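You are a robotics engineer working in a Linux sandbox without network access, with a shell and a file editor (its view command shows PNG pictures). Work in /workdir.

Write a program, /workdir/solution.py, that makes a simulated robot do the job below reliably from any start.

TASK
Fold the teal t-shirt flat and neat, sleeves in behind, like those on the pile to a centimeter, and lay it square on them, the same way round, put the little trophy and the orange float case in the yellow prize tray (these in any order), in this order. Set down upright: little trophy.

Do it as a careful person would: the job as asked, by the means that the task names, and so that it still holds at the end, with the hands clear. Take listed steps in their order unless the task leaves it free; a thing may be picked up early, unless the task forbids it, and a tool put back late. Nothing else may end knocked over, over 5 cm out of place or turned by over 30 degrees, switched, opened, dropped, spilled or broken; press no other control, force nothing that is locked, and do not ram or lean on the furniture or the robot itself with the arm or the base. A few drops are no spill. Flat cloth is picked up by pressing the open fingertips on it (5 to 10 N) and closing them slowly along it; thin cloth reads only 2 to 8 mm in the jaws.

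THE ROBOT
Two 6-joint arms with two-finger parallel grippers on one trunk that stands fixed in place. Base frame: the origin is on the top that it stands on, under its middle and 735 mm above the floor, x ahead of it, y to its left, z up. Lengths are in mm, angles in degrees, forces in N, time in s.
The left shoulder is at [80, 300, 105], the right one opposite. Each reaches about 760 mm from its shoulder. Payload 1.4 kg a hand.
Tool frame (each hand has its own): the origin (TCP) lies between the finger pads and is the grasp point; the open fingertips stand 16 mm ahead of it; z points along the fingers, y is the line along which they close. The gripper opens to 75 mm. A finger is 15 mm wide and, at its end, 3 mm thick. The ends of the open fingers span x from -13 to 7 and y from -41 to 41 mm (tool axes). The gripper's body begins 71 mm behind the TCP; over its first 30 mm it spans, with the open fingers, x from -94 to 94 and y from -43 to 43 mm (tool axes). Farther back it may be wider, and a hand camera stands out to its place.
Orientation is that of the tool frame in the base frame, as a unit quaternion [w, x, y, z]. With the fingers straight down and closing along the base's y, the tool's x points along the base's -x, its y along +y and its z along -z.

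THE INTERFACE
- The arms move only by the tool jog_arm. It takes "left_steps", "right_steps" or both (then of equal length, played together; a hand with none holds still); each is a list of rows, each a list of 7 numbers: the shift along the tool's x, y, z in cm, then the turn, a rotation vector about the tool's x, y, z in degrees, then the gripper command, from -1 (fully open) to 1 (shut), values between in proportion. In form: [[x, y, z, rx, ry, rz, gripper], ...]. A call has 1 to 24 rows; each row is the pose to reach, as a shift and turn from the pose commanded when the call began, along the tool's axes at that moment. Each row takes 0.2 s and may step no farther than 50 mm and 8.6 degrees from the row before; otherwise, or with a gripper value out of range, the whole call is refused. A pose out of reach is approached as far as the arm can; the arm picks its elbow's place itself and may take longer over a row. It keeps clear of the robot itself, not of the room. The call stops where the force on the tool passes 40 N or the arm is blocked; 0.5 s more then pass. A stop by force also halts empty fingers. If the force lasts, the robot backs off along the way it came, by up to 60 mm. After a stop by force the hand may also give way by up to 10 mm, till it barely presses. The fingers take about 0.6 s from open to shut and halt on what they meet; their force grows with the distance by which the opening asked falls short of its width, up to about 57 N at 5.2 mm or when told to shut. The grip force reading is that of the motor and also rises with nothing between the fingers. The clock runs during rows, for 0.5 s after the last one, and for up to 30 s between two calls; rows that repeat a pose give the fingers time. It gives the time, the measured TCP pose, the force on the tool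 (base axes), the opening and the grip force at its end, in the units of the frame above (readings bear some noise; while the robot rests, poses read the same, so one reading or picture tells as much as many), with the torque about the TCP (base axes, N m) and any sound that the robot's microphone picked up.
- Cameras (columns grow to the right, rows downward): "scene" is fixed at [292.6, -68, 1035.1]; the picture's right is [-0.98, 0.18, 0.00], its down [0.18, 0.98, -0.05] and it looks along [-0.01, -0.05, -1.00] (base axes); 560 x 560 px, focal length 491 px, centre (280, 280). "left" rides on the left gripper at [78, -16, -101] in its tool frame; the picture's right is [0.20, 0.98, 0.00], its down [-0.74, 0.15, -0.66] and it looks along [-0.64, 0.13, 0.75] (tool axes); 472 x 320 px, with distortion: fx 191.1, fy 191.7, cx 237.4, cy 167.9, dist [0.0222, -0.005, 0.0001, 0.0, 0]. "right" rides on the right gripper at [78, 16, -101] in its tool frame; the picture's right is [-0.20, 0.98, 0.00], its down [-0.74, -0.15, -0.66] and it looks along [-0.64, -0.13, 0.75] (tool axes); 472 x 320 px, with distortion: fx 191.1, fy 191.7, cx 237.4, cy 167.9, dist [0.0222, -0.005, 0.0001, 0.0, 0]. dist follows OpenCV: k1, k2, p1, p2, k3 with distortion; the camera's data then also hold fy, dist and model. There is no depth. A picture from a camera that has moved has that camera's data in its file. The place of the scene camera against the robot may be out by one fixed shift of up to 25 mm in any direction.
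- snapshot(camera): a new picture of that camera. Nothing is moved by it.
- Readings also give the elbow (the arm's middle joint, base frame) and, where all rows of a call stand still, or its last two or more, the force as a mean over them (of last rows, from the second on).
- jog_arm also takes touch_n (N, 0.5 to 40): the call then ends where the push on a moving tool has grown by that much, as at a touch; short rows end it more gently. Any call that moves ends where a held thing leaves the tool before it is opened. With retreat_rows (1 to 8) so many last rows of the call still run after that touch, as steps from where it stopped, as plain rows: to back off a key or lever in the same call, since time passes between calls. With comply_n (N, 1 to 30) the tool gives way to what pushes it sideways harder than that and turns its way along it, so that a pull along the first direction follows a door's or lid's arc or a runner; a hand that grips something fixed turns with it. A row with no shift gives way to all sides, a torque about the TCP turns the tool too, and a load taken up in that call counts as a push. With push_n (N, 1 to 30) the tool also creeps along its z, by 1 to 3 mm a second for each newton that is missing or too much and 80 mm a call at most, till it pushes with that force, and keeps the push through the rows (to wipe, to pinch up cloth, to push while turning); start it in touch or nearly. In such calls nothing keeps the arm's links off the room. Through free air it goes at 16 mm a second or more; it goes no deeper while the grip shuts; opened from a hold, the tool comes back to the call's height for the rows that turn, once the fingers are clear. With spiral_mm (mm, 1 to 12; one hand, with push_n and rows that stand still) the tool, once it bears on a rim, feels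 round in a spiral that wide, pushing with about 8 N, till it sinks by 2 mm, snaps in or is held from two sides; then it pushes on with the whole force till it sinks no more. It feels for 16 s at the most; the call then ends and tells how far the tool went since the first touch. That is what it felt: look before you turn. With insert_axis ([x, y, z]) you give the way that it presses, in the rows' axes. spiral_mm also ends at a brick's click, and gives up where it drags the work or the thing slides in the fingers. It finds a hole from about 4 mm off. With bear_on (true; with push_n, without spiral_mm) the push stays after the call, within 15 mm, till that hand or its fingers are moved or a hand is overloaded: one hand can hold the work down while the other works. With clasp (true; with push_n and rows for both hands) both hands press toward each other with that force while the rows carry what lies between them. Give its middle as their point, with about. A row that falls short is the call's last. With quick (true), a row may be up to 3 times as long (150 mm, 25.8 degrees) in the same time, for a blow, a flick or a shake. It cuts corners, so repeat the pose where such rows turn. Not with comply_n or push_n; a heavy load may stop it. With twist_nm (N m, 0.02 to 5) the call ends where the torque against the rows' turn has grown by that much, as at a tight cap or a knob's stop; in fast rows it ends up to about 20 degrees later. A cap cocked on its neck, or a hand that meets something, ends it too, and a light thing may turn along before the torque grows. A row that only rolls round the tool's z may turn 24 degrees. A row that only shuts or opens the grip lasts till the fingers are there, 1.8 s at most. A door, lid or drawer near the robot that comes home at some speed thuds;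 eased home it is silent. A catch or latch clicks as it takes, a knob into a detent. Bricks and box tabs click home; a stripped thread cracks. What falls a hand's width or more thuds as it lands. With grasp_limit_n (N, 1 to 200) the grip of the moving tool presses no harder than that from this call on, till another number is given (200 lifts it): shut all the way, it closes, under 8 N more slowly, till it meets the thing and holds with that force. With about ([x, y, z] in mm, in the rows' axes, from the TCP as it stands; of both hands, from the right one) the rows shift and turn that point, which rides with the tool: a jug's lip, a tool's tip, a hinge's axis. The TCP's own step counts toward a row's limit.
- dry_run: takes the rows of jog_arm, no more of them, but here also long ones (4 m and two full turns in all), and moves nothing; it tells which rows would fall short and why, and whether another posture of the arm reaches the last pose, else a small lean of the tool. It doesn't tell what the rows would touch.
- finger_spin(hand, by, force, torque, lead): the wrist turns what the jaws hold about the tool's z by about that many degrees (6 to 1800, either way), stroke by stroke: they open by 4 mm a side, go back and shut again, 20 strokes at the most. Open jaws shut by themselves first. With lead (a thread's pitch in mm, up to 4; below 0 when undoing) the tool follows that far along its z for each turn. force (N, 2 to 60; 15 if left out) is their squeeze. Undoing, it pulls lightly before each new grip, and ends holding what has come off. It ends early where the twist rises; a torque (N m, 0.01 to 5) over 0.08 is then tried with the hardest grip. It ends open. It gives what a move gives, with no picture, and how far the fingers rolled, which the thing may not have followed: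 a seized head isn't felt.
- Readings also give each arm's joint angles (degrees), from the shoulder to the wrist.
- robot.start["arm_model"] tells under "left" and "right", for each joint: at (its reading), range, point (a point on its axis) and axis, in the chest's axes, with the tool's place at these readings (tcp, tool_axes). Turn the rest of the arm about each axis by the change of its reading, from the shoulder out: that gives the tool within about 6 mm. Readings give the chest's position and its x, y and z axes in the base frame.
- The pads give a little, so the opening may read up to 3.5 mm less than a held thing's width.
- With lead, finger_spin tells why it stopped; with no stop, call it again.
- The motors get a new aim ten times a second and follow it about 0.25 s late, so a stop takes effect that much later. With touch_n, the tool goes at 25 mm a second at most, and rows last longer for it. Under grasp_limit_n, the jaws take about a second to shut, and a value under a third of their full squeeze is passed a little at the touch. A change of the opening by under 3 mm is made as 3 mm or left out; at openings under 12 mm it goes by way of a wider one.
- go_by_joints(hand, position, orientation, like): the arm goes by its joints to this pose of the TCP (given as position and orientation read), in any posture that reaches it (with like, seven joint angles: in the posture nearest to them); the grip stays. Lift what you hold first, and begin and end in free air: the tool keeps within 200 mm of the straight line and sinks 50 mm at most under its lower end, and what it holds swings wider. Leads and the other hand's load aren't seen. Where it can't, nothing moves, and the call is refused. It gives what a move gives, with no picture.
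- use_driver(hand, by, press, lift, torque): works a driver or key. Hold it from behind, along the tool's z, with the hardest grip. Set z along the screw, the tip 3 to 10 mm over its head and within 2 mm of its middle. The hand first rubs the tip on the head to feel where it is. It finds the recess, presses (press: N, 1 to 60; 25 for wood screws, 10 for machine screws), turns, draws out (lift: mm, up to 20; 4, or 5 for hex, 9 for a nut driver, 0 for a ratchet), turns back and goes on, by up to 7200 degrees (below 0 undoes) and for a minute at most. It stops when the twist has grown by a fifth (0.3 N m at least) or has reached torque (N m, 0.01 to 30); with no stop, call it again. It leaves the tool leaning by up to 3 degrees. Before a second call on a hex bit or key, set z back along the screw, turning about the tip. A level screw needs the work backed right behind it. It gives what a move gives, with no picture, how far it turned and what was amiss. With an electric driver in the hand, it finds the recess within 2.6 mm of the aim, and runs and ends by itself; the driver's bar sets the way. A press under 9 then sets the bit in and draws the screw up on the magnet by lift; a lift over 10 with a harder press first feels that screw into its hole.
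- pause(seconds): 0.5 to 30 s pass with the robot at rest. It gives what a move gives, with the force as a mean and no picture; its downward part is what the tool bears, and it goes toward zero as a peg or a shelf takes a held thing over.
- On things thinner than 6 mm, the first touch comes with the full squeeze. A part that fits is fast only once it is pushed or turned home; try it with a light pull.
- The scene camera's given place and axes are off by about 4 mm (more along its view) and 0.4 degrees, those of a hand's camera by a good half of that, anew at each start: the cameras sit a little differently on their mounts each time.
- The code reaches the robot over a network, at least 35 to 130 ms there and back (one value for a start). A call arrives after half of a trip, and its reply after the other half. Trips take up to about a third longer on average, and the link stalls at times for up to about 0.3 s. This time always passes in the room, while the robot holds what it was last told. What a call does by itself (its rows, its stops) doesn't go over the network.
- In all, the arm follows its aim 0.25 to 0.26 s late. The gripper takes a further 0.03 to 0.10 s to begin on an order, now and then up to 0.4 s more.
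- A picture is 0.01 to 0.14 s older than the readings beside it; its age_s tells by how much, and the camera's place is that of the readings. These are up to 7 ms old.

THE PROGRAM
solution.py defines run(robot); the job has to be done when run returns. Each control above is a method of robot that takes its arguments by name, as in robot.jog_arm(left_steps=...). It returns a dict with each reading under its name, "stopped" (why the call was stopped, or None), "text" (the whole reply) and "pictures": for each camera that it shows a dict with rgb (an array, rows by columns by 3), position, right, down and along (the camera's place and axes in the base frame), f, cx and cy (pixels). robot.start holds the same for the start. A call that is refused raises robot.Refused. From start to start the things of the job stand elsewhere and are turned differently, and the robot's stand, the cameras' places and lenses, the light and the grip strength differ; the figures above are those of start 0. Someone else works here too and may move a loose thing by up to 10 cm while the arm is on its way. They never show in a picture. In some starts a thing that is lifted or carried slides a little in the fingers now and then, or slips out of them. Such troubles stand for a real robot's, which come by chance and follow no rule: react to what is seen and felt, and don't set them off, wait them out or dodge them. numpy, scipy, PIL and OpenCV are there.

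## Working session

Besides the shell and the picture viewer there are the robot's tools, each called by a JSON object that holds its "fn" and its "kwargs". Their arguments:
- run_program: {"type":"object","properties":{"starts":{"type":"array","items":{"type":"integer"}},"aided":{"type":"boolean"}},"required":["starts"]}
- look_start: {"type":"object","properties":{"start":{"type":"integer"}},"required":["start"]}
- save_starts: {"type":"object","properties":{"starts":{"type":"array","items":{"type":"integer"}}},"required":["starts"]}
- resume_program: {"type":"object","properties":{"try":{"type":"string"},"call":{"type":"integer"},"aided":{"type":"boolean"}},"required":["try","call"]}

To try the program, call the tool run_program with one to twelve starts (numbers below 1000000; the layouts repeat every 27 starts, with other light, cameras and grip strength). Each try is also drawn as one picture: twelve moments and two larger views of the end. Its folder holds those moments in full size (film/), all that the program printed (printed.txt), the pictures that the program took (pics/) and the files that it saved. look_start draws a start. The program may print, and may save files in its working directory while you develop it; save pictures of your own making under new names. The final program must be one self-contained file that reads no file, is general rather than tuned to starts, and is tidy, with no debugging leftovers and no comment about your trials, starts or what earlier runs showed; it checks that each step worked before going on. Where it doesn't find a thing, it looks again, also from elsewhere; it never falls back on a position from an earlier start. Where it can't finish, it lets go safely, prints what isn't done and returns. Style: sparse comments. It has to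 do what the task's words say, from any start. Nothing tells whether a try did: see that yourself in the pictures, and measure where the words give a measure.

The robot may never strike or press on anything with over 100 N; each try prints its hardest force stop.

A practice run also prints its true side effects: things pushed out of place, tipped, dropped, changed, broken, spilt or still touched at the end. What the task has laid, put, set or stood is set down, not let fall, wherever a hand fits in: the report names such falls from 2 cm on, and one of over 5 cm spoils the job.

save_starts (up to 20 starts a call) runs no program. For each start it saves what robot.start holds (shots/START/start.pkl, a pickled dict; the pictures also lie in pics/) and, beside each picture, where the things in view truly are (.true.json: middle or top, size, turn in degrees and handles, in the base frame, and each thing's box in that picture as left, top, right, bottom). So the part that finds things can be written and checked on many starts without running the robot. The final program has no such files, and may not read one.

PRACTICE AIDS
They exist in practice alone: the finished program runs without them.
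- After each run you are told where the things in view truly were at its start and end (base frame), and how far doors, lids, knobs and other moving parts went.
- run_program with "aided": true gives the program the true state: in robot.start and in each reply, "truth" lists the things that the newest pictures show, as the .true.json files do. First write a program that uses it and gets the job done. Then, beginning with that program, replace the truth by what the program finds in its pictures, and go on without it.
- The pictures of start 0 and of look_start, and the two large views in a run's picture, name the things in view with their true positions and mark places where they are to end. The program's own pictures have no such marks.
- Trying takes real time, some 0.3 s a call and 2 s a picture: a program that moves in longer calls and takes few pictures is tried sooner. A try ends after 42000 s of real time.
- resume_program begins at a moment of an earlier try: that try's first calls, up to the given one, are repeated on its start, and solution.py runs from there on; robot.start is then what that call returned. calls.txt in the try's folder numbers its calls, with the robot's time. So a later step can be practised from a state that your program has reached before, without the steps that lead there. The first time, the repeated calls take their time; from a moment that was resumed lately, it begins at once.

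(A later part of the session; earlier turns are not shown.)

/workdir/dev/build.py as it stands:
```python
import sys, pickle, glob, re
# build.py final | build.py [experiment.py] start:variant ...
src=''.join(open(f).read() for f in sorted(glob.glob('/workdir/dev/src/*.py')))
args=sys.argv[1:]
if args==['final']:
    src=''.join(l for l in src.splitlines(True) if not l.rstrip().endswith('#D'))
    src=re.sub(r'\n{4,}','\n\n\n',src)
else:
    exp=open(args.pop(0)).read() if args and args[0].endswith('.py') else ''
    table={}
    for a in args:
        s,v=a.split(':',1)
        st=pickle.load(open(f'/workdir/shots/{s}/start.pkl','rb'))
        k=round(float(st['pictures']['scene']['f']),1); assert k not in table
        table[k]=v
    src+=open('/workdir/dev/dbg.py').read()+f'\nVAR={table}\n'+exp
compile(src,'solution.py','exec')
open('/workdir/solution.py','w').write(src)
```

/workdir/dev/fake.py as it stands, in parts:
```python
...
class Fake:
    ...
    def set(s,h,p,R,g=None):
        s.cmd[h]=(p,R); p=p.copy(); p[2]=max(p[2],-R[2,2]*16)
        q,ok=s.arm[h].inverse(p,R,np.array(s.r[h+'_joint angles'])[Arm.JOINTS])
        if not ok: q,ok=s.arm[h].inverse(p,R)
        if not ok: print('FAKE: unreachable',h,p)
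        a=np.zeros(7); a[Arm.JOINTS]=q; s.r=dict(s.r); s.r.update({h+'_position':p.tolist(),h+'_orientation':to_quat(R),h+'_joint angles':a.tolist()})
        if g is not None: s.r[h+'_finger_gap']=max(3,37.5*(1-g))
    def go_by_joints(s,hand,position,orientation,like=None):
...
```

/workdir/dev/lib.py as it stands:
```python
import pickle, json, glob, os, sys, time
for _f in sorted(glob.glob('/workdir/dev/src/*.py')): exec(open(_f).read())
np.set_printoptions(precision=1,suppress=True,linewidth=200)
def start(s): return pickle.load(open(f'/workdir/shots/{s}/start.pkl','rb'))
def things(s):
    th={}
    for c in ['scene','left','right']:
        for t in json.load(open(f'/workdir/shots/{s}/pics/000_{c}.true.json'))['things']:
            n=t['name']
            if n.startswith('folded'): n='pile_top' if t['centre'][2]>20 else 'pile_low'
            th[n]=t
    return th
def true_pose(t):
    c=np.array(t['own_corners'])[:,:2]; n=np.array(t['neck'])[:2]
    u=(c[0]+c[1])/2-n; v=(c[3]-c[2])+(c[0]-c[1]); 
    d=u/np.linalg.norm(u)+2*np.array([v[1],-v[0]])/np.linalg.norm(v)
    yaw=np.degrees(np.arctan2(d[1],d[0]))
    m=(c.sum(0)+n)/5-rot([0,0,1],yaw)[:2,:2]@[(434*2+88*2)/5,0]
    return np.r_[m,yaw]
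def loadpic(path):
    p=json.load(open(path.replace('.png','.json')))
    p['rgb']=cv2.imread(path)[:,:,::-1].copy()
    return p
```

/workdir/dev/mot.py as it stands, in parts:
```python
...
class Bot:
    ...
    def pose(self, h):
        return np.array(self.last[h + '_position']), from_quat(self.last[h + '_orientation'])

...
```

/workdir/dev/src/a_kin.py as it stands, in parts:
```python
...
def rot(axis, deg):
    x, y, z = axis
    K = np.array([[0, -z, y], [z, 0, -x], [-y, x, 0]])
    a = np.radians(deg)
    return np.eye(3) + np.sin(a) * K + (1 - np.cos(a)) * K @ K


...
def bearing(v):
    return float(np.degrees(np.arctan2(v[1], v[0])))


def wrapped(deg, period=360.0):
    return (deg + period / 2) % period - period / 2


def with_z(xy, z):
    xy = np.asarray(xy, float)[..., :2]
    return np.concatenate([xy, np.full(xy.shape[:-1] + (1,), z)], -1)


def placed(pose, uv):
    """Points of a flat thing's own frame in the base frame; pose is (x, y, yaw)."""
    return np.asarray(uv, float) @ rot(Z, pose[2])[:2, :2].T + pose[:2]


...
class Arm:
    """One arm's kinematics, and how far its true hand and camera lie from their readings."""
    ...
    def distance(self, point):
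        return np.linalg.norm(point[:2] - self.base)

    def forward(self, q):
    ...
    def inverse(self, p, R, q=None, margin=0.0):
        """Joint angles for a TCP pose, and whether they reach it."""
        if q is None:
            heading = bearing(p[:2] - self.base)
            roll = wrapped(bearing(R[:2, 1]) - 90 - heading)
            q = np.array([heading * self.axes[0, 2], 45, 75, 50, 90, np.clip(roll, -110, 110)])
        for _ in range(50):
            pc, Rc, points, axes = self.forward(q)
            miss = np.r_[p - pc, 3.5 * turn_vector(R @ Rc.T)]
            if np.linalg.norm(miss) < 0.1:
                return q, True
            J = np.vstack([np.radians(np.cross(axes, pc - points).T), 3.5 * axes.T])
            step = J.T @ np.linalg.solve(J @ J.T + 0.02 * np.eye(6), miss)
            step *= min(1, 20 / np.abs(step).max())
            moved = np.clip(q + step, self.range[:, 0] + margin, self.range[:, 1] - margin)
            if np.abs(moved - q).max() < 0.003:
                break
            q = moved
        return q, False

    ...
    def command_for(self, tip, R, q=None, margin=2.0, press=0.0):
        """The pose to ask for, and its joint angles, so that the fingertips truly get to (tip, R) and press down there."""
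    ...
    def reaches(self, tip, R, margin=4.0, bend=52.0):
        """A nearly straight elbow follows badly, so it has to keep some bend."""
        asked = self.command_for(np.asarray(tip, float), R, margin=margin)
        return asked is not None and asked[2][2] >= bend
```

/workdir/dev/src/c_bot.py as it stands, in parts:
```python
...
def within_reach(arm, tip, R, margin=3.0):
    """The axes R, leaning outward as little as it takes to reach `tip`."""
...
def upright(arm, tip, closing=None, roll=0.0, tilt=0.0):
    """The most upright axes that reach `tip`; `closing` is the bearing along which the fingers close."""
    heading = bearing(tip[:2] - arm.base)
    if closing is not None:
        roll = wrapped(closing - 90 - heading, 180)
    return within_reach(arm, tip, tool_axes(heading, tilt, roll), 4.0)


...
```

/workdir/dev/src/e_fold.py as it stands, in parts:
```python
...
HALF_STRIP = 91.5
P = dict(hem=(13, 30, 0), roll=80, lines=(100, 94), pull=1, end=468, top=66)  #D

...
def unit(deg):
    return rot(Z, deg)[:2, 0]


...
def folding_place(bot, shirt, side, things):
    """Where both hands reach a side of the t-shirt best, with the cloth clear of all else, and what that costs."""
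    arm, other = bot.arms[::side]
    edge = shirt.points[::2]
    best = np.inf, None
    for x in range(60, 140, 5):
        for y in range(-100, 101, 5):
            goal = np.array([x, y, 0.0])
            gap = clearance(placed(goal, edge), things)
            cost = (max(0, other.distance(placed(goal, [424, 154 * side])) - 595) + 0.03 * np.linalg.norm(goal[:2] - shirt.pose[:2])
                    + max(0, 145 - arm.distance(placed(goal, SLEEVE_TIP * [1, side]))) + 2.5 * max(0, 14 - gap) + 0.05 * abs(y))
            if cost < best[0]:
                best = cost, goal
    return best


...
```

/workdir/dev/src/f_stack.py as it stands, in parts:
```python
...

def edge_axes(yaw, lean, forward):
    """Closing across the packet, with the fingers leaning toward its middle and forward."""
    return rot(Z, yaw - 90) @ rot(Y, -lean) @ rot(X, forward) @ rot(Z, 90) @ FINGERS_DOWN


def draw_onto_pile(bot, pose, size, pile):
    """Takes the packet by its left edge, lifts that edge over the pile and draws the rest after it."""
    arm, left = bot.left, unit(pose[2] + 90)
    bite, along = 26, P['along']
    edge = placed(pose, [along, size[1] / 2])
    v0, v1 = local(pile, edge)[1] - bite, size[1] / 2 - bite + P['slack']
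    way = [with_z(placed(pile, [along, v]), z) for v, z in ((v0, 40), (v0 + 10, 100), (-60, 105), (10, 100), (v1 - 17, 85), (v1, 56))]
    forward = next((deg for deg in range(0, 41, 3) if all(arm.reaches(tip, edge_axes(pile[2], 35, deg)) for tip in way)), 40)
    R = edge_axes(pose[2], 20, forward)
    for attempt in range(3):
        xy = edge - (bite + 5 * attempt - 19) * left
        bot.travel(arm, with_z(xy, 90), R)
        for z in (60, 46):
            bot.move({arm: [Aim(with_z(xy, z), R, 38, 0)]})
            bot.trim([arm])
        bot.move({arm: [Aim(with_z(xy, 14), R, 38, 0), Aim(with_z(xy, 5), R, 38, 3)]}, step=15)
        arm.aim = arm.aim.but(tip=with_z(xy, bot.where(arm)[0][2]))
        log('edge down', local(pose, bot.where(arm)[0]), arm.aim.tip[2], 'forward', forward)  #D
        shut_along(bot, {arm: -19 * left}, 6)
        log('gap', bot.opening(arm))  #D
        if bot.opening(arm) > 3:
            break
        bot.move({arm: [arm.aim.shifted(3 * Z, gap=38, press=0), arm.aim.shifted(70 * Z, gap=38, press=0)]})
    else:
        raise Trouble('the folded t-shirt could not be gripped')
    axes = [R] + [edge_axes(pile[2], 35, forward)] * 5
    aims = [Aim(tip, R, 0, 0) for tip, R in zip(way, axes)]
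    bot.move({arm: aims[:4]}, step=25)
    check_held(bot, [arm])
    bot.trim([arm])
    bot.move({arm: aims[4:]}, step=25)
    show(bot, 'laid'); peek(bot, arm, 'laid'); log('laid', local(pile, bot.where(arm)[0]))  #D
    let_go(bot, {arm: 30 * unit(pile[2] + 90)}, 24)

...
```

```bash
cd /workdir; python3 - <<'E'
p='/workdir/dev/src/f_stack.py'; s=open(p).read()
s=s.replace('''    forward = next((deg for deg in range(0, 41, 3) if all(arm.reaches(tip, edge_axes(pile[2], 35, deg)) for tip in way)), 40)
    R = edge_axes(pose[2], 20, forward)
''','''    R = within_reach(arm, with_z(edge, 20), edge_axes(pose[2], 20))
''').replace("def edge_axes(yaw, lean, forward):","def edge_axes(yaw, lean):").replace(" @ rot(X, forward)","").replace("toward its middle and forward","toward its middle").replace(", 'forward', forward","").replace("edge_axes(pile[2], 35, forward)","edge_axes(pile[2], 30)")
open(p,'w').write(s)
E
sed -i 's/max(3,37.5/max(3.5,37.5/' dev/fake.py
cat > /tmp/t.py <<'E'
exec(open('/workdir/dev/lib.py').read())
a=Arm(start(15),'right')
for r in (100,110,120,130,140,150):
    tip=np.r_[a.base+r*unit(33),0]
    for z in (0,65):
        R=upright(a,tip+z*Z,closing=-103) if r>105 else None
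        if R is not None: print(r,z,a.command_for(tip+z*Z,R)[2],np.degrees(np.arccos(-R[2,2])))
print(a.range.T)
for r in (590,600,610,620,630):
    tip=np.r_[a.base+r*unit(43),10]; R=upright(a,tip,tilt=30); print(r,np.degrees(np.arccos(-R[2,2])))
E
python3 /tmp/t.py
```

```text
110 0 [ 20.3 -25.2 149.1  55.8  90.   33.3] 0.0
110 65 [ 20.3 -28.9 135.9  72.8  90.   33.3] 0.0
120 0 [ 21.1 -22.4 147.6  54.6  90.   34.1] 0.0
120 65 [ 21.1 -26.5 134.6  71.6  90.   34.1] 0.0
130 0 [ 21.8 -19.7 146.   53.5  90.   34.8] 0.0
130 65 [ 21.8 -24.  133.3  70.5  90.   34.8] 0.0
140 0 [ 22.5 -17.1 144.3  52.5  90.   35.5] 0.0
140 65 [ 22.5 -21.6 131.8  69.5  90.   35.5] 0.0
150 0 [ 23.  -14.6 142.6  51.7  90.   36. ] 0.0
150 65 [ 23.  -19.2 130.3  68.6  90.   36. ] 0.0
[[-148.  -88.    2.  -88.    2. -118.]
 [ 173.  118.  175.   88.  178.  118.]]
590 33.374999999999986
600 35.624999999999986
610 37.87499999999999
620 40.12500000000001
630 41.999999999999986
```

```bash
cd /workdir; python3 - <<'E'
p='/workdir/dev/src/e_fold.py'; s=open(p).read()
s=s.replace('''            cost = (max(0, other.distance(placed(goal, [424, 154 * side])) - 595) + 0.03''','''            cost = (0.5 * max(0, other.distance(placed(goal, [424, 154 * side])) - 595) + 0.03''').replace("lines=(100, 94)","lines=(100, 89)")
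open(p,'w').write(s)
E
B="dict(hem=(20,34,14),roll=60)"
python3 dev/build.py "2:$B" "7:$B" "12:$B" "16:$B" "20:$B" "26:dict(hem=(20,34,14),roll=80,top=56)" "0:dict(top=56)" "22:dict(top=56)"; for s in 0 6 9 12 15 16 20 22 25 26; do python3 dev/fake.py $s 2>&1 | grep -i 'fake\|shirt\|error\|calls\|line' | cut -c1-150; done
```

```text
0 calls 138 t 215
shirt the right hand cannot reach [320. -50.  18.]
6 calls 117 t 186
9 calls 138 t 216
shirt the right hand cannot reach [310. -40.  18.]
12 calls 117 t 186
15 calls 140 t 219
16 calls 138 t 214
20 calls 138 t 216
22 calls 138 t 214
25 calls 138 t 213
26 calls 138 t 216
```

```bash
cd /workdir; sed -i 's/np.clip(roll, -110, 110)\])/np.clip(-roll, -110, 110)])/' dev/src/a_kin.py
B="dict(hem=(20,34,14),roll=60)"
python3 dev/build.py "2:$B" "7:$B" "12:$B" "16:$B" "20:$B" "26:dict(hem=(20,34,14),roll=80,top=56)" "0:dict(top=56)" "22:dict(top=56)"; for s in 0 2 6 7 9 12 15 16 20 22 25 26; do python3 dev/fake.py $s 2>&1 | grep -i 'fake\|shirt\|error\|calls\|line' | cut -c1-150; done
```

```text
  File "/workdir/dev/fake.py", line 51, in <module>
    g={}; exec(open('/workdir/solution.py').read(),g); f=Fake(int(n)); g['run'](f)
  File "<string>", line 1097, in run
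  File "<string>", line 675, in find_pile
  File "<string>", line 659, in pile_views
  File "<string>", line 494, in travel
  File "<string>", line 439, in within_reach
2 calls 138 t 213
6 calls 140 t 219
  File "/workdir/dev/fake.py", line 51, in <module>
    g={}; exec(open('/workdir/solution.py').read(),g); f=Fake(int(n)); g['run'](f)
  File "<string>", line 1097, in run
  File "<string>", line 675, in find_pile
  File "<string>", line 659, in pile_views
  File "<string>", line 494, in travel
  File "<string>", line 439, in within_reach
  File "/workdir/dev/fake.py", line 51, in <module>
    g={}; exec(open('/workdir/solution.py').read(),g); f=Fake(int(n)); g['run'](f)
  File "<string>", line 1097, in run
  File "<string>", line 675, in find_pile
  File "<string>", line 659, in pile_views
  File "<string>", line 494, in travel
  File "<string>", line 439, in within_reach
12 calls 140 t 219
  File "/workdir/dev/fake.py", line 51, in <module>
    g={}; exec(open('/workdir/solution.py').read(),g); f=Fake(int(n)); g['run'](f)
  File "<string>", line 1097, in run
  File "<string>", line 675, in find_pile
  File "<string>", line 659, in pile_views
  File "<string>", line 494, in travel
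  File "<string>", line 439, in within_reach
shirt the left hand cannot reach [280.  50.  18.]
16 calls 115 t 182
  File "/workdir/dev/fake.py", line 51, in <module>
    g={}; exec(open('/workdir/solution.py').read(),g); f=Fake(int(n)); g['run'](f)
  File "<string>", line 1097, in run
  File "<string>", line 675, in find_pile
  File "<string>", line 659, in pile_views
  File "<string>", line 494, in travel
  File "<string>", line 439, in within_reach
shirt the left hand cannot reach [300.  40.  18.]
22 calls 115 t 181
shirt the left hand cannot reach [330.  60.  18.]
25 calls 115 t 181
  File "/workdir/dev/fake.py", line 51, in <module>
    g={}; exec(open('/workdir/solution.py').read(),g); f=Fake(int(n)); g['run'](f)
  File "<string>", line 1097, in run
  File "<string>", line 675, in find_pile
  File "<string>", line 659, in pile_views
  File "<string>", line 494, in travel
  File "<string>", line 439, in within_reach
```

```bash
cd /workdir; cat > /tmp/t.py <<'E'
exec(open('/workdir/dev/lib.py').read())
for n in ('left','right'):
    a=Arm(start(15),n); print(a.axes.round(1).tolist(), a.at)
    for j6 in (-118,-60,0,60,118):
        p,R,_,_=a.forward(np.array([0,25,90,65,90,j6.__float__()])); h=bearing(p[:2]-a.base)
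        print(n,j6,p,round(h),round(wrapped(bearing(R[:2,1])-90-h)))
E
python3 /tmp/t.py
```

```text
[[0.0, 0.0, -1.0], [0.0, 1.0, 0.0], [0.0, 1.0, 0.0], [0.0, 1.0, 0.0], [1.0, -0.0, -0.0], [0.0, 0.0, 1.0]] [ 0.4 25.6 76.2 79.5 89.6  0.4]
left -118 [459.6 338.9  55. ] 6 -124
left -60 [416.9 338.1  55. ] 6 -66
left 0 [394.9 300.   55. ] 0 0
left 60 [416.9 261.8  55. ] -6 66
left 118 [459.6 261.1  55. ] -6 124
[[0.0, 0.0, 1.0], [0.9, 0.5, 0.0], [0.9, 0.5, 0.0], [0.9, 0.5, 0.0], [-0.5, 0.9, -0.0], [-0.0, -0.0, -1.0]] [-62.2  21.3  80.8  76.9  90.6 -62. ]
right -118 [ 459.5 -338.9   54.9] -6 124
right -60 [ 416.8 -338.1   54.9] -6 66
right 0 [ 394.8 -300.    54.9] 0 0
right 60 [ 416.8 -261.8   54.9] 6 -66
right 118 [ 459.5 -261.1   54.9] 6 -124
```

```bash
cd /workdir; sed -i 's/np.clip(-roll, -110, 110)\])/np.clip(roll * self.side, -110, 110)])/' dev/src/a_kin.py
B="dict(hem=(20,34,14),roll=60)"
python3 dev/build.py "2:$B" "7:$B" "12:$B" "16:$B" "20:$B" "26:dict(hem=(20,34,14),roll=80,top=56)" "0:dict(top=56)" "22:dict(top=56)"; for s in 0 2 6 7 9 12 15 16 20 22 25 26; do python3 dev/fake.py $s 2>&1 | grep -i 'fake\|shirt\|error\|calls\|line' | cut -c1-150; done
```

```text
0 calls 138 t 215
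2 calls 138 t 213
6 calls 140 t 219
7 calls 137 t 213
9 calls 138 t 216
12 calls 140 t 219
15 calls 140 t 219
16 calls 138 t 214
20 calls 138 t 216
22 calls 138 t 214
25 calls 138 t 213
26 calls 138 t 216
```

{"fn": "run_program", "kwargs": {"starts": [0,2,6,7,9,12,15,16,20,22,25,26], "aided": true}}

```text
start 0: the program ran to its end; ended at 184 s after 180 calls; force stops 0; side effects: none; picture: runs/022_start0/film.png
truly, at the start (base frame, mm): teal t-shirt middle [355.0, 32.0, 2.0], its own corners (two of the hem, then the upper outer ends) [[582.0, 204.0, 2.0], [590.0, -129.0, 2.0], [246.0, -223.0, 3.0], [234.0, 281.0, 3.0]], the middle of its top edge [152.0, 27.0, 2.0], 100% lying open; little trophy middle [573.0, -215.0, 26.0], turned 122.0 degrees; derby tray top [319.0, -295.0, 4.0], turned 68.0 degrees; orange float case middle [505.0, -306.0, 11.0], turned 144.0 degrees; folded teal t-shirt middle [414.0, 431.0, 31.0], turned 97.0 degrees; folded teal t-shirt middle [414.0, 424.0, 10.0], turned 94.0 degrees; yellow prize tray middle [319.0, -295.0, 14.0], turned 68.0 degrees; spoon case middle [392.0, 607.0, 8.0], turned 82.0 degrees; jig case middle [482.0, 610.0, 8.0], turned 96.0 degrees; flat box left side middle [399.0, 691.0, 2.0], turned to 0.0 degrees (shut 90.0, open 0.0); flat box left front ear middle [495.0, 691.0, 2.0], turned to -0.0 degrees (shut 90.0, open 0.0)
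truly, at the end (base frame, mm): teal t-shirt middle [291.0, -44.0, 8.0], its own corners (two of the hem, then the upper outer ends) [[506.0, -50.0, 9.0], [510.0, -79.0, 10.0], [190.0, 3.0, 14.0], [188.0, -85.0, 17.0]], the middle of its top edge [93.0, -25.0, 2.0], 51% lying open; little trophy middle [346.0, -317.0, 30.0], turned 72.0 degrees; derby tray top [314.0, -307.0, 4.0], turned 71.0 degrees; orange float case middle [505.0, -306.0, 11.0], turned 145.0 degrees; folded teal t-shirt middle [414.0, 431.0, 31.0], turned 97.0 degrees; yellow prize tray middle [314.0, -307.0, 14.0], turned 71.0 degrees; folded teal t-shirt middle [414.0, 424.0, 10.0], turned 94.0 degrees
truly, parts that move: flat box left side turns from 90 (shut) to 0 (open) degrees: 0 at the start, 0 to 0 on the way, 0 at the end; flat box left front ear turns from 90 (shut) to 0 (open) degrees: -0 at the start, -0 to -0 on the way, -0 at the end; flat box lid turns from 90 (shut) to 0 (open) degrees: -0 at the start, -0 to -0 on the way, -0 at the end; flat box lid flap turns from 90 (shut) to 0 (open) degrees: 0 at the start, 0 to 0 on the way, 0 at the end; flat box left back ear turns from 90 (shut) to 0 (open) degrees: 0 at the start, 0 to 0 on the way, 0 at the end; flat box left lid wing turns from 90 (shut) to 0 (open) degrees: 0 at the start, 0 to 0 on the way, 0 at the end; flat box back wall turns from 90 (shut) to 0 (open) degrees: -0 at the start, -0 to -0 on the way, -0 at the end; flat box front wall turns from 90 (shut) to 0 (open) degrees: -0 at the start, -0 to -0 on the way, -0 at the end
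shirt the cloth could not be pinched up

start 2: the program ran to its end; ended at 154 s after 155 calls; force stops 0; side effects: none; picture: runs/022_start2/film.png
truly, at the start (base frame, mm): teal t-shirt middle [380.0, -17.0, 2.0], its own corners (two of the hem, then the upper outer ends) [[616.0, 144.0, 2.0], [607.0, -189.0, 2.0], [258.0, -266.0, 3.0], [272.0, 238.0, 3.0]], the middle of its top edge [177.0, -12.0, 2.0], 100% lying open; little trophy middle [511.0, -269.0, 26.0], turned -44.0 degrees; derby tray top [361.0, -326.0, 4.0], turned 91.0 degrees; orange float case middle [493.0, -370.0, 11.0], turned -48.0 degrees; yellow prize tray middle [361.0, -326.0, 14.0], turned 91.0 degrees; folded teal t-shirt middle [340.0, 391.0, 31.0], turned 106.0 degrees; folded teal t-shirt middle [341.0, 382.0, 10.0], turned 103.0 degrees; spoon case middle [392.0, 557.0, 8.0], turned 82.0 degrees; jig case middle [482.0, 560.0, 8.0], turned 96.0 degrees; flat box left side middle [399.0, 641.0, 2.0], turned to 0.0 degrees (shut 90.0, open 0.0); flat box left front ear middle [495.0, 641.0, 2.0], turned to -0.0 degrees (shut 90.0, open 0.0)
truly, at the end (base frame, mm): teal t-shirt middle [304.0, 49.0, 8.0], its own corners (two of the hem, then the upper outer ends) [[531.0, 95.0, 27.0], [531.0, 22.0, 14.0], [187.0, 89.0, 18.0], [200.0, 7.0, 12.0]], the middle of its top edge [106.0, 39.0, 2.0], 51% lying open; little trophy middle [397.0, -321.0, 26.0], turned -88.0 degrees; derby tray top [313.0, -340.0, 4.0], turned 96.0 degrees; orange float case middle [496.0, -368.0, 11.0], turned -47.0 degrees; folded teal t-shirt middle [340.0, 391.0, 31.0], turned 106.0 degrees; folded teal t-shirt middle [341.0, 382.0, 10.0], turned 103.0 degrees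; yellow prize tray middle [313.0, -340.0, 14.0], turned 96.0 degrees
truly, parts that move: flat box left side turns from 90 (shut) to 0 (open) degrees: 0 at the start, 0 to 0 on the way, 0 at the end; flat box left front ear turns from 90 (shut) to 0 (open) degrees: -0 at the start, -0 to -0 on the way, -0 at the end; flat box left lid wing turns from 90 (shut) to 0 (open) degrees: 0 at the start, 0 to 0 on the way, 0 at the end; flat box lid turns from 90 (shut) to 0 (open) degrees: -0 at the start, -0 to -0 on the way, -0 at the end; flat box lid flap turns from 90 (shut) to 0 (open) degrees: 0 at the start, 0 to 0 on the way, 0 at the end; flat box back wall turns from 90 (shut) to 0 (open) degrees: -0 at the start, -0 to -0 on the way, -0 at the end; flat box right lid wing turns from 90 (shut) to 0 (open) degrees: 0 at the start, 0 to 0 on the way, 0 at the end; flat box left back ear turns from 90 (shut) to 0 (open) degrees: 0 at the start, 0 to 0 on the way, 0 at the end
shirt a move was cut short: stopped in row 7 (left hand): the arm was blocked (arm near the other arm); the commanded pose is now the measured one

start 6: the program ran to its end; ended at 158 s after 159 calls; force stops 0; side effects: none; picture: runs/022_start6/film.png
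truly, at the start (base frame, mm): teal t-shirt middle [356.0, -110.0, 2.0], its own corners (two of the hem, then the upper outer ends) [[587.0, 57.0, 2.0], [587.0, -276.0, 2.0], [241.0, -362.0, 3.0], [241.0, 142.0, 3.0]], the middle of its top edge [153.0, -110.0, 2.0], 100% lying open; little trophy middle [559.0, -314.0, 26.0], turned -123.0 degrees; derby tray top [349.0, -459.0, 4.0], turned 40.0 degrees; orange float case middle [453.0, -336.0, 11.0], turned -160.0 degrees; folded teal t-shirt middle [430.0, 260.0, 31.0], turned 88.0 degrees; folded teal t-shirt middle [432.0, 259.0, 10.0], turned 85.0 degrees; spoon case middle [392.0, 457.0, 8.0], turned 82.0 degrees; jig case middle [482.0, 460.0, 8.0], turned 96.0 degrees; sinker tin middle [302.0, 455.0, 8.0], turned 90.0 degrees; yellow prize tray middle [349.0, -459.0, 14.0], turned 40.0 degrees; flat box left side middle [399.0, 541.0, 2.0], turned to 0.0 degrees (shut 90.0, open 0.0); flat box left back ear middle [305.0, 541.0, 2.0], turned to 0.0 degrees (shut 90.0, open 0.0); flat box left front ear middle [495.0, 541.0, 2.0], turned to -0.0 degrees (shut 90.0, open 0.0); flat box left lid wing middle [213.0, 551.0, 2.0], turned to 0.0 degrees (shut 90.0, open 0.0); flat box middle [399.0, 655.0, 2.0], turned 90.0 degrees; flat box front wall middle [493.0, 655.0, 2.0], turned to -0.0 degrees (shut 90.0, open 0.0)
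truly, at the end (base frame, mm): teal t-shirt middle [296.0, 43.0, 7.0], its own corners (two of the hem, then the upper outer ends) [[512.0, 75.0, 15.0], [518.0, 40.0, 7.0], [191.0, 90.0, 18.0], [192.0, -10.0, 13.0]], the middle of its top edge [97.0, 25.0, 2.0], 52% lying open; little trophy middle [374.0, -484.0, 26.0], turned -140.0 degrees; derby tray top [293.0, -494.0, 4.0], turned 30.0 degrees; orange float case middle [384.0, -292.0, 11.0], turned -159.0 degrees; flat box left lid wing middle [213.0, 551.0, 2.0], turned to 0.0 degrees (shut 90.0, open 0.0); yellow prize tray middle [293.0, -494.0, 14.0], turned 30.0 degrees; sinker tin middle [302.0, 455.0, 8.0], turned 90.0 degrees; flat box left back ear middle [305.0, 541.0, 2.0], turned to 0.0 degrees (shut 90.0, open 0.0); flat box lid middle [215.0, 655.0, 2.0], turned to -0.0 degrees (shut 90.0, open 0.0); spoon case middle [392.0, 457.0, 8.0], turned 82.0 degrees; flat box left side middle [399.0, 541.0, 2.0], turned to 0.0 degrees (shut 90.0, open 0.0); jig case middle [482.0, 460.0, 8.0], turned 96.0 degrees; folded teal t-shirt middle [430.0, 260.0, 31.0], turned 88.0 degrees; folded teal t-shirt middle [432.0, 259.0, 10.0], turned 85.0 degrees
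truly, parts that move: flat box left side turns from 90 (shut) to 0 (open) degrees: 0 at the start, 0 to 0 on the way, 0 at the end; flat box left back ear turns from 90 (shut) to 0 (open) degrees: 0 at the start, 0 to 0 on the way, 0 at the end; flat box left front ear turns from 90 (shut) to 0 (open) degrees: -0 at the start, -0 to -0 on the way, -0 at the end; flat box left lid wing turns from 90 (shut) to 0 (open) degrees: 0 at the start, 0 to 0 on the way, 0 at the end; flat box front wall turns from 90 (shut) to 0 (open) degrees: -0 at the start, -0 to -0 on the way, -0 at the end; flat box lid turns from 90 (shut) to 0 (open) degrees: -0 at the start, -0 to -0 on the way, -0 at the end; flat box back wall turns from 90 (shut) to 0 (open) degrees: -0 at the start, -0 to -0 on the way, -0 at the end; flat box right lid wing turns from 90 (shut) to 0 (open) degrees: 0 at the start, 0 to 0 on the way, 0 at the end
shirt a move was cut short: stopped in row 5 (left hand): the arm was blocked (arm near the other arm); the commanded pose is now the measured one

start 7: the program ran to its end; ended at 166 s after 167 calls; force stops 0; side effects: none; picture: runs/022_start7/film.png
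truly, at the start (base frame, mm): teal t-shirt middle [406.0, -60.0, 2.0], its own corners (two of the hem, then the upper outer ends) [[637.0, 107.0, 2.0], [637.0, -226.0, 2.0], [291.0, -312.0, 3.0], [291.0, 192.0, 3.0]], the middle of its top edge [203.0, -60.0, 2.0], 100% lying open; little trophy middle [521.0, -291.0, 26.0], turned 59.0 degrees; derby tray top [376.0, -390.0, 4.0], turned 80.0 degrees; orange float case middle [518.0, -419.0, 11.0], turned 113.0 degrees; folded teal t-shirt middle [482.0, 328.0, 31.0], turned 68.0 degrees; folded teal t-shirt middle [484.0, 319.0, 10.0], turned 65.0 degrees; sinker tin middle [352.0, 505.0, 8.0], turned 90.0 degrees; spoon case middle [442.0, 507.0, 8.0], turned 82.0 degrees; jig case middle [532.0, 510.0, 8.0], turned 96.0 degrees; yellow prize tray middle [376.0, -390.0, 14.0], turned 80.0 degrees; flat box left back ear middle [355.0, 591.0, 2.0], turned to 0.0 degrees (shut 90.0, open 0.0); flat box left side middle [449.0, 591.0, 2.0], turned to 0.0 degrees (shut 90.0, open 0.0); flat box left front ear middle [545.0, 591.0, 2.0], turned to -0.0 degrees (shut 90.0, open 0.0); flat box middle [449.0, 705.0, 2.0], turned 90.0 degrees; flat box front wall middle [543.0, 705.0, 2.0], turned to -0.0 degrees (shut 90.0, open 0.0)
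truly, at the end (base frame, mm): teal t-shirt middle [312.0, 45.0, 9.0], its own corners (two of the hem, then the upper outer ends) [[519.0, 95.0, 17.0], [550.0, 50.0, 14.0], [208.0, 82.0, 19.0], [219.0, -20.0, 12.0]], the middle of its top edge [122.0, -2.0, 2.0], 47% lying open; little trophy middle [421.0, -395.0, 26.0], turned 80.0 degrees; derby tray top [322.0, -409.0, 4.0], turned 81.0 degrees; orange float case middle [520.0, -418.0, 11.0], turned 113.0 degrees; yellow prize tray middle [322.0, -409.0, 14.0], turned 81.0 degrees; folded teal t-shirt middle [482.0, 328.0, 31.0], turned 68.0 degrees; folded teal t-shirt middle [484.0, 319.0, 10.0], turned 65.0 degrees
truly, parts that move: flat box left back ear turns from 90 (shut) to 0 (open) degrees: 0 at the start, 0 to 0 on the way, 0 at the end; flat box left side turns from 90 (shut) to 0 (open) degrees: 0 at the start, 0 to 0 on the way, 0 at the end; flat box left front ear turns from 90 (shut) to 0 (open) degrees: -0 at the start, -0 to -0 on the way, -0 at the end; flat box front wall turns from 90 (shut) to 0 (open) degrees: -0 at the start, -0 to -0 on the way, -0 at the end; flat box left lid wing turns from 90 (shut) to 0 (open) degrees: 0 at the start, 0 to 0 on the way, 0 at the end; flat box lid flap turns from 90 (shut) to 0 (open) degrees: 0 at the start, 0 to 0 on the way, 0 at the end; flat box lid turns from 90 (shut) to 0 (open) degrees: -0 at the start, -0 to -0 on the way, -0 at the end; flat box back wall turns from 90 (shut) to 0 (open) degrees: -0 at the start, -0 to -0 on the way, -0 at the end
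shirt a move was cut short: out of reach

start 9: the program crashed; ended at 121 s after 120 calls; force stops 0; side effects: derby shirt is still touched; picture: runs/022_start9/film.png
truly, at the start (base frame, mm): teal t-shirt middle [373.0, 33.0, 2.0], its own corners (two of the hem, then the upper outer ends) [[604.0, 200.0, 2.0], [605.0, -133.0, 2.0], [259.0, -220.0, 3.0], [257.0, 285.0, 3.0]], the middle of its top edge [170.0, 32.0, 2.0], 100% lying open; little trophy middle [473.0, -248.0, 26.0], turned 82.0 degrees; derby tray top [273.0, -283.0, 4.0], turned 84.0 degrees; orange float case middle [562.0, -311.0, 11.0], turned 149.0 degrees; folded teal t-shirt middle [442.0, 454.0, 31.0], turned 97.0 degrees; folded teal t-shirt middle [442.0, 446.0, 10.0], turned 95.0 degrees; yellow prize tray middle [273.0, -283.0, 14.0], turned 84.0 degrees; spoon case middle [442.0, 607.0, 8.0], turned 82.0 degrees; jig case middle [532.0, 610.0, 8.0], turned 96.0 degrees; flat box left side middle [449.0, 691.0, 2.0], turned to 0.0 degrees (shut 90.0, open 0.0); flat box left front ear middle [545.0, 691.0, 2.0], turned to -0.0 degrees (shut 90.0, open 0.0)
truly, at the end (base frame, mm): teal t-shirt middle [298.0, -57.0, 7.0], its own corners (two of the hem, then the upper outer ends) [[525.0, -68.0, 16.0], [508.0, -128.0, 7.0], [206.0, 2.0, 15.0], [192.0, -90.0, 20.0]], the middle of its top edge [103.0, -16.0, 2.0], 54% lying open; little trophy middle [473.0, -248.0, 26.0], turned 82.0 degrees; derby tray top [273.0, -283.0, 4.0], turned 84.0 degrees; orange float case middle [562.0, -311.0, 11.0], turned 149.0 degrees; yellow prize tray middle [273.0, -283.0, 14.0], turned 84.0 degrees
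truly, parts that move: flat box left side turns from 90 (shut) to 0 (open) degrees: 0 at the start, 0 to 0 on the way, 0 at the end; flat box left front ear turns from 90 (shut) to 0 (open) degrees: -0 at the start, -0 to -0 on the way, -0 at the end; flat box left lid wing turns from 90 (shut) to 0 (open) degrees: 0 at the start, 0 to 0 on the way, 0 at the end; flat box left back ear turns from 90 (shut) to 0 (open) degrees: 0 at the start, 0 to 0 on the way, 0 at the end; flat box lid turns from 90 (shut) to 0 (open) degrees: -0 at the start, -0 to -0 on the way, -0 at the end; flat box back wall turns from 90 (shut) to 0 (open) degrees: -0 at the start, -0 to -0 on the way, -0 at the end; flat box lid flap turns from 90 (shut) to 0 (open) degrees: 0 at the start, 0 to 0 on the way, 0 at the end; flat box front wall turns from 90 (shut) to 0 (open) degrees: -0 at the start, -0 to -0 on the way, -0 at the end
shirt a move was cut short: out of reach
Traceback (most recent call last):
  File "solution.py", line 1100, in run
    stack(bot, fold(bot, pose, things), pile, things)
               ~~~~^^^^^^^^^^^^^^^^^^^
  File "solution.py", line 923, in fold
    return fold_in_half(bot, shirt)
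  File "solution.py", line 887, in fold_in_half
    touched = pinch(bot, pinches, z=2, least=1.2)
  File "solution.py", line 752, in pinch
    shut_along(bot, {arm: p.shift for arm, p in left.items()}, 6 + attempt)
    ~~~~~~~~~~^^^^^^^^^^^^^^^^^^^^^^^^^^^^^^^^^^^^^^^^^^^^^^^^^^^^^^^^^^^^^
  File "solution.py", line 740, in shut_along
    bot.move({arm: [arm.aim.shifted(with_z(shift, 0) * i / k, gap=arm.aim.gap * (1 - i / k), press=press) for i in [*range(k + 1), k]]
    ~~~~~~~~^^^^^^^^^^^^^^^^^^^^^^^^^^^^^^^^^^^^^^^^^^^^^^^^^^^^^^^^^^^^^^^^^^^^^^^^^^^^^^^^^^^^^^^^^^^^^^^^^^^^^^^^^^^^^^^^^^^^^^^^^^
  File "solution.py", line 544, in move
    self.check(plans)
    ~~~~~~~~~~^^^^^^^
  File "solution.py", line 1128, in check
    _check(self, arms)
    ~~~~~~^^^^^^^^^^^^
  File "solution.py", line 550, in check
    raise Trouble('a move was cut short: ' + (self.read['stopped'] or 'out of reach'))
<run_path>.Trouble: a move was cut short: out of reach

During handling of the above exception, another exception occurred:

Traceback (most recent call last):
  File "solution.py", line 1103, in run
    bot.move({arm: [arm.aim.shifted(z * Z, gap=30, press=0) for z in (0, 2, 60)] for arm in bot.arms})
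    ~~~~~~~~^^^^^^^^^^^^^^^^^^^^^^^^^^^^^^^^^^^^^^^^^^^^^^^^^^^^^^^^^^^^^^^^^^^^^^^^^^^^^^^^^^^^^^^^^^
  File "solution.py", line 544, in move
    self.check(plans)
    ~~~~~~~~~~^^^^^^^
  File "solution.py", line 1128, in check
    _check(self, arms)
    ~~~~~~^^^^^^^^^^^^
  File "solution.py", line 550, in check
    raise Trouble('a move was cut short: ' + (self.read['stopped'] or 'out of reach'))
<run_path>.Trouble: a move was cut short: out of reach

start 12: the program ran to its end; ended at 163 s after 163 calls; force stops 0; side effects: none; picture: runs/022_start12/film.png
truly, at the start (base frame, mm): teal t-shirt middle [344.0, -117.0, 2.0], its own corners (two of the hem, then the upper outer ends) [[572.0, 54.0, 2.0], [579.0, -279.0, 2.0], [234.0, -372.0, 3.0], [224.0, 133.0, 3.0]], the middle of its top edge [141.0, -121.0, 2.0], 100% lying open; little trophy middle [511.0, -324.0, 26.0], turned -59.0 degrees; derby tray top [312.0, -472.0, 4.0], turned 95.0 degrees; orange float case middle [525.0, -456.0, 11.0], turned 95.0 degrees; folded teal t-shirt middle [352.0, 287.0, 31.0], turned 96.0 degrees; folded teal t-shirt middle [352.0, 280.0, 10.0], turned 94.0 degrees; spoon case middle [392.0, 457.0, 8.0], turned 82.0 degrees; sinker tin middle [302.0, 455.0, 8.0], turned 90.0 degrees; jig case middle [482.0, 460.0, 8.0], turned 96.0 degrees; yellow prize tray middle [312.0, -472.0, 14.0], turned 95.0 degrees; flat box left side middle [399.0, 541.0, 2.0], turned to 0.0 degrees (shut 90.0, open 0.0); flat box left back ear middle [305.0, 541.0, 2.0], turned to 0.0 degrees (shut 90.0, open 0.0); flat box left front ear middle [495.0, 541.0, 2.0], turned to -0.0 degrees (shut 90.0, open 0.0); flat box middle [399.0, 655.0, 2.0], turned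 90.0 degrees; flat box front wall middle [493.0, 655.0, 2.0], turned to -0.0 degrees (shut 90.0, open 0.0); flat box wall top middle [519.0, 655.0, 2.0], turned to -0.0 degrees (shut 90.0, open 0.0)
truly, at the end (base frame, mm): teal t-shirt middle [306.0, 39.0, 8.0], its own corners (two of the hem, then the upper outer ends) [[523.0, 63.0, 13.0], [532.0, 29.0, 19.0], [197.0, 81.0, 20.0], [208.0, -15.0, 18.0]], the middle of its top edge [109.0, 19.0, 2.0], 49% lying open; little trophy middle [344.0, -470.0, 30.0], turned -85.0 degrees; derby tray top [313.0, -474.0, 4.0], turned 96.0 degrees; orange float case middle [526.0, -456.0, 11.0], turned 95.0 degrees; yellow prize tray middle [313.0, -474.0, 14.0], turned 96.0 degrees; folded teal t-shirt middle [352.0, 287.0, 31.0], turned 96.0 degrees; folded teal t-shirt middle [352.0, 280.0, 10.0], turned 94.0 degrees
truly, parts that move: flat box left side turns from 90 (shut) to 0 (open) degrees: 0 at the start, 0 to 0 on the way, 0 at the end; flat box left back ear turns from 90 (shut) to 0 (open) degrees: 0 at the start, 0 to 0 on the way, 0 at the end; flat box left front ear turns from 90 (shut) to 0 (open) degrees: -0 at the start, -0 to -0 on the way, -0 at the end; flat box front wall turns from 90 (shut) to 0 (open) degrees: -0 at the start, -0 to -0 on the way, -0 at the end; flat box wall top turns from 90 (shut) to 0 (open) degrees: -0 at the start, -0 to -0 on the way, -0 at the end; flat box left lid wing turns from 90 (shut) to 0 (open) degrees: 0 at the start, 0 to 0 on the way, 0 at the end; flat box lid turns from 90 (shut) to 0 (open) degrees: -0 at the start, -0 to -0 on the way, -0 at the end; flat box back wall turns from 90 (shut) to 0 (open) degrees: -0 at the start, -0 to -0 on the way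, -0 at the end
shirt a move was cut short: stopped in row 6 (left hand): the arm was blocked (arm near the other arm); the commanded pose is now the measured one

start 15: the program crashed; ended at 66 s after 75 calls; force stops 0; side effects: none; picture: runs/022_start15/film.png
truly, at the start (base frame, mm): teal t-shirt middle [314.0, -121.0, 2.0], its own corners (two of the hem, then the upper outer ends) [[545.0, 46.0, 2.0], [546.0, -287.0, 2.0], [200.0, -373.0, 4.0], [199.0, 131.0, 3.0]], the middle of its top edge [111.0, -121.0, 2.0], 100% lying open; little trophy middle [478.0, -362.0, 26.0], turned 72.0 degrees; derby tray top [196.0, -431.0, 4.0], turned 87.0 degrees; orange float case middle [377.0, -485.0, 11.0], turned -107.0 degrees; folded teal t-shirt middle [396.0, 266.0, 31.0], turned 106.0 degrees; folded teal t-shirt middle [397.0, 258.0, 10.0], turned 104.0 degrees; jig case middle [432.0, 460.0, 8.0], turned 96.0 degrees; spoon case middle [342.0, 457.0, 8.0], turned 82.0 degrees; yellow prize tray middle [196.0, -431.0, 14.0], turned 87.0 degrees; flat box left side middle [349.0, 541.0, 2.0], turned to 0.0 degrees (shut 90.0, open 0.0); flat box left front ear middle [445.0, 541.0, 2.0], turned to -0.0 degrees (shut 90.0, open 0.0); flat box front wall middle [443.0, 655.0, 2.0], turned to -0.0 degrees (shut 90.0, open 0.0); flat box middle [349.0, 655.0, 2.0], turned 90.0 degrees; flat box wall top middle [469.0, 655.0, 2.0], turned to -0.0 degrees (shut 90.0, open 0.0); flat box inner wall middle [494.0, 655.0, 2.0], turned to 0.0 degrees (shut 90.0, open 0.0)
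truly, at the end (base frame, mm): teal t-shirt middle [314.0, -121.0, 2.0], its own corners (two of the hem, then the upper outer ends) [[545.0, 46.0, 2.0], [546.0, -287.0, 2.0], [200.0, -373.0, 3.0], [199.0, 131.0, 3.0]], the middle of its top edge [111.0, -121.0, 2.0], 100% lying open; little trophy middle [478.0, -362.0, 26.0], turned 72.0 degrees; derby tray top [147.0, -439.0, 4.0], turned 69.0 degrees; orange float case middle [297.0, -457.0, 11.0], turned 1.0 degrees; yellow prize tray middle [147.0, -439.0, 14.0], turned 69.0 degrees; folded teal t-shirt middle [396.0, 266.0, 31.0], turned 106.0 degrees; folded teal t-shirt middle [397.0, 258.0, 10.0], turned 104.0 degrees
truly, parts that move: flat box left side turns from 90 (shut) to 0 (open) degrees: 0 at the start, 0 to 0 on the way, 0 at the end; flat box left front ear turns from 90 (shut) to 0 (open) degrees: -0 at the start, -0 to -0 on the way, -0 at the end; flat box front wall turns from 90 (shut) to 0 (open) degrees: -0 at the start, -0 to -0 on the way, -0 at the end; flat box wall top turns from 90 (shut) to 0 (open) degrees: -0 at the start, -0 to -0 on the way, -0 at the end; flat box inner wall turns from 90 (shut) to 0 (open) degrees: 0 at the start, 0 to 0 on the way, 0 at the end; flat box left lid wing turns from 90 (shut) to 0 (open) degrees: 0 at the start, 0 to 0 on the way, 0 at the end; flat box left back ear turns from 90 (shut) to 0 (open) degrees: 0 at the start, 0 to 0 on the way, 0 at the end; flat box lid turns from 90 (shut) to 0 (open) degrees: -0 at the start, -0 to -0 on the way, -0 at the end
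shirt a move was cut short: out of reach
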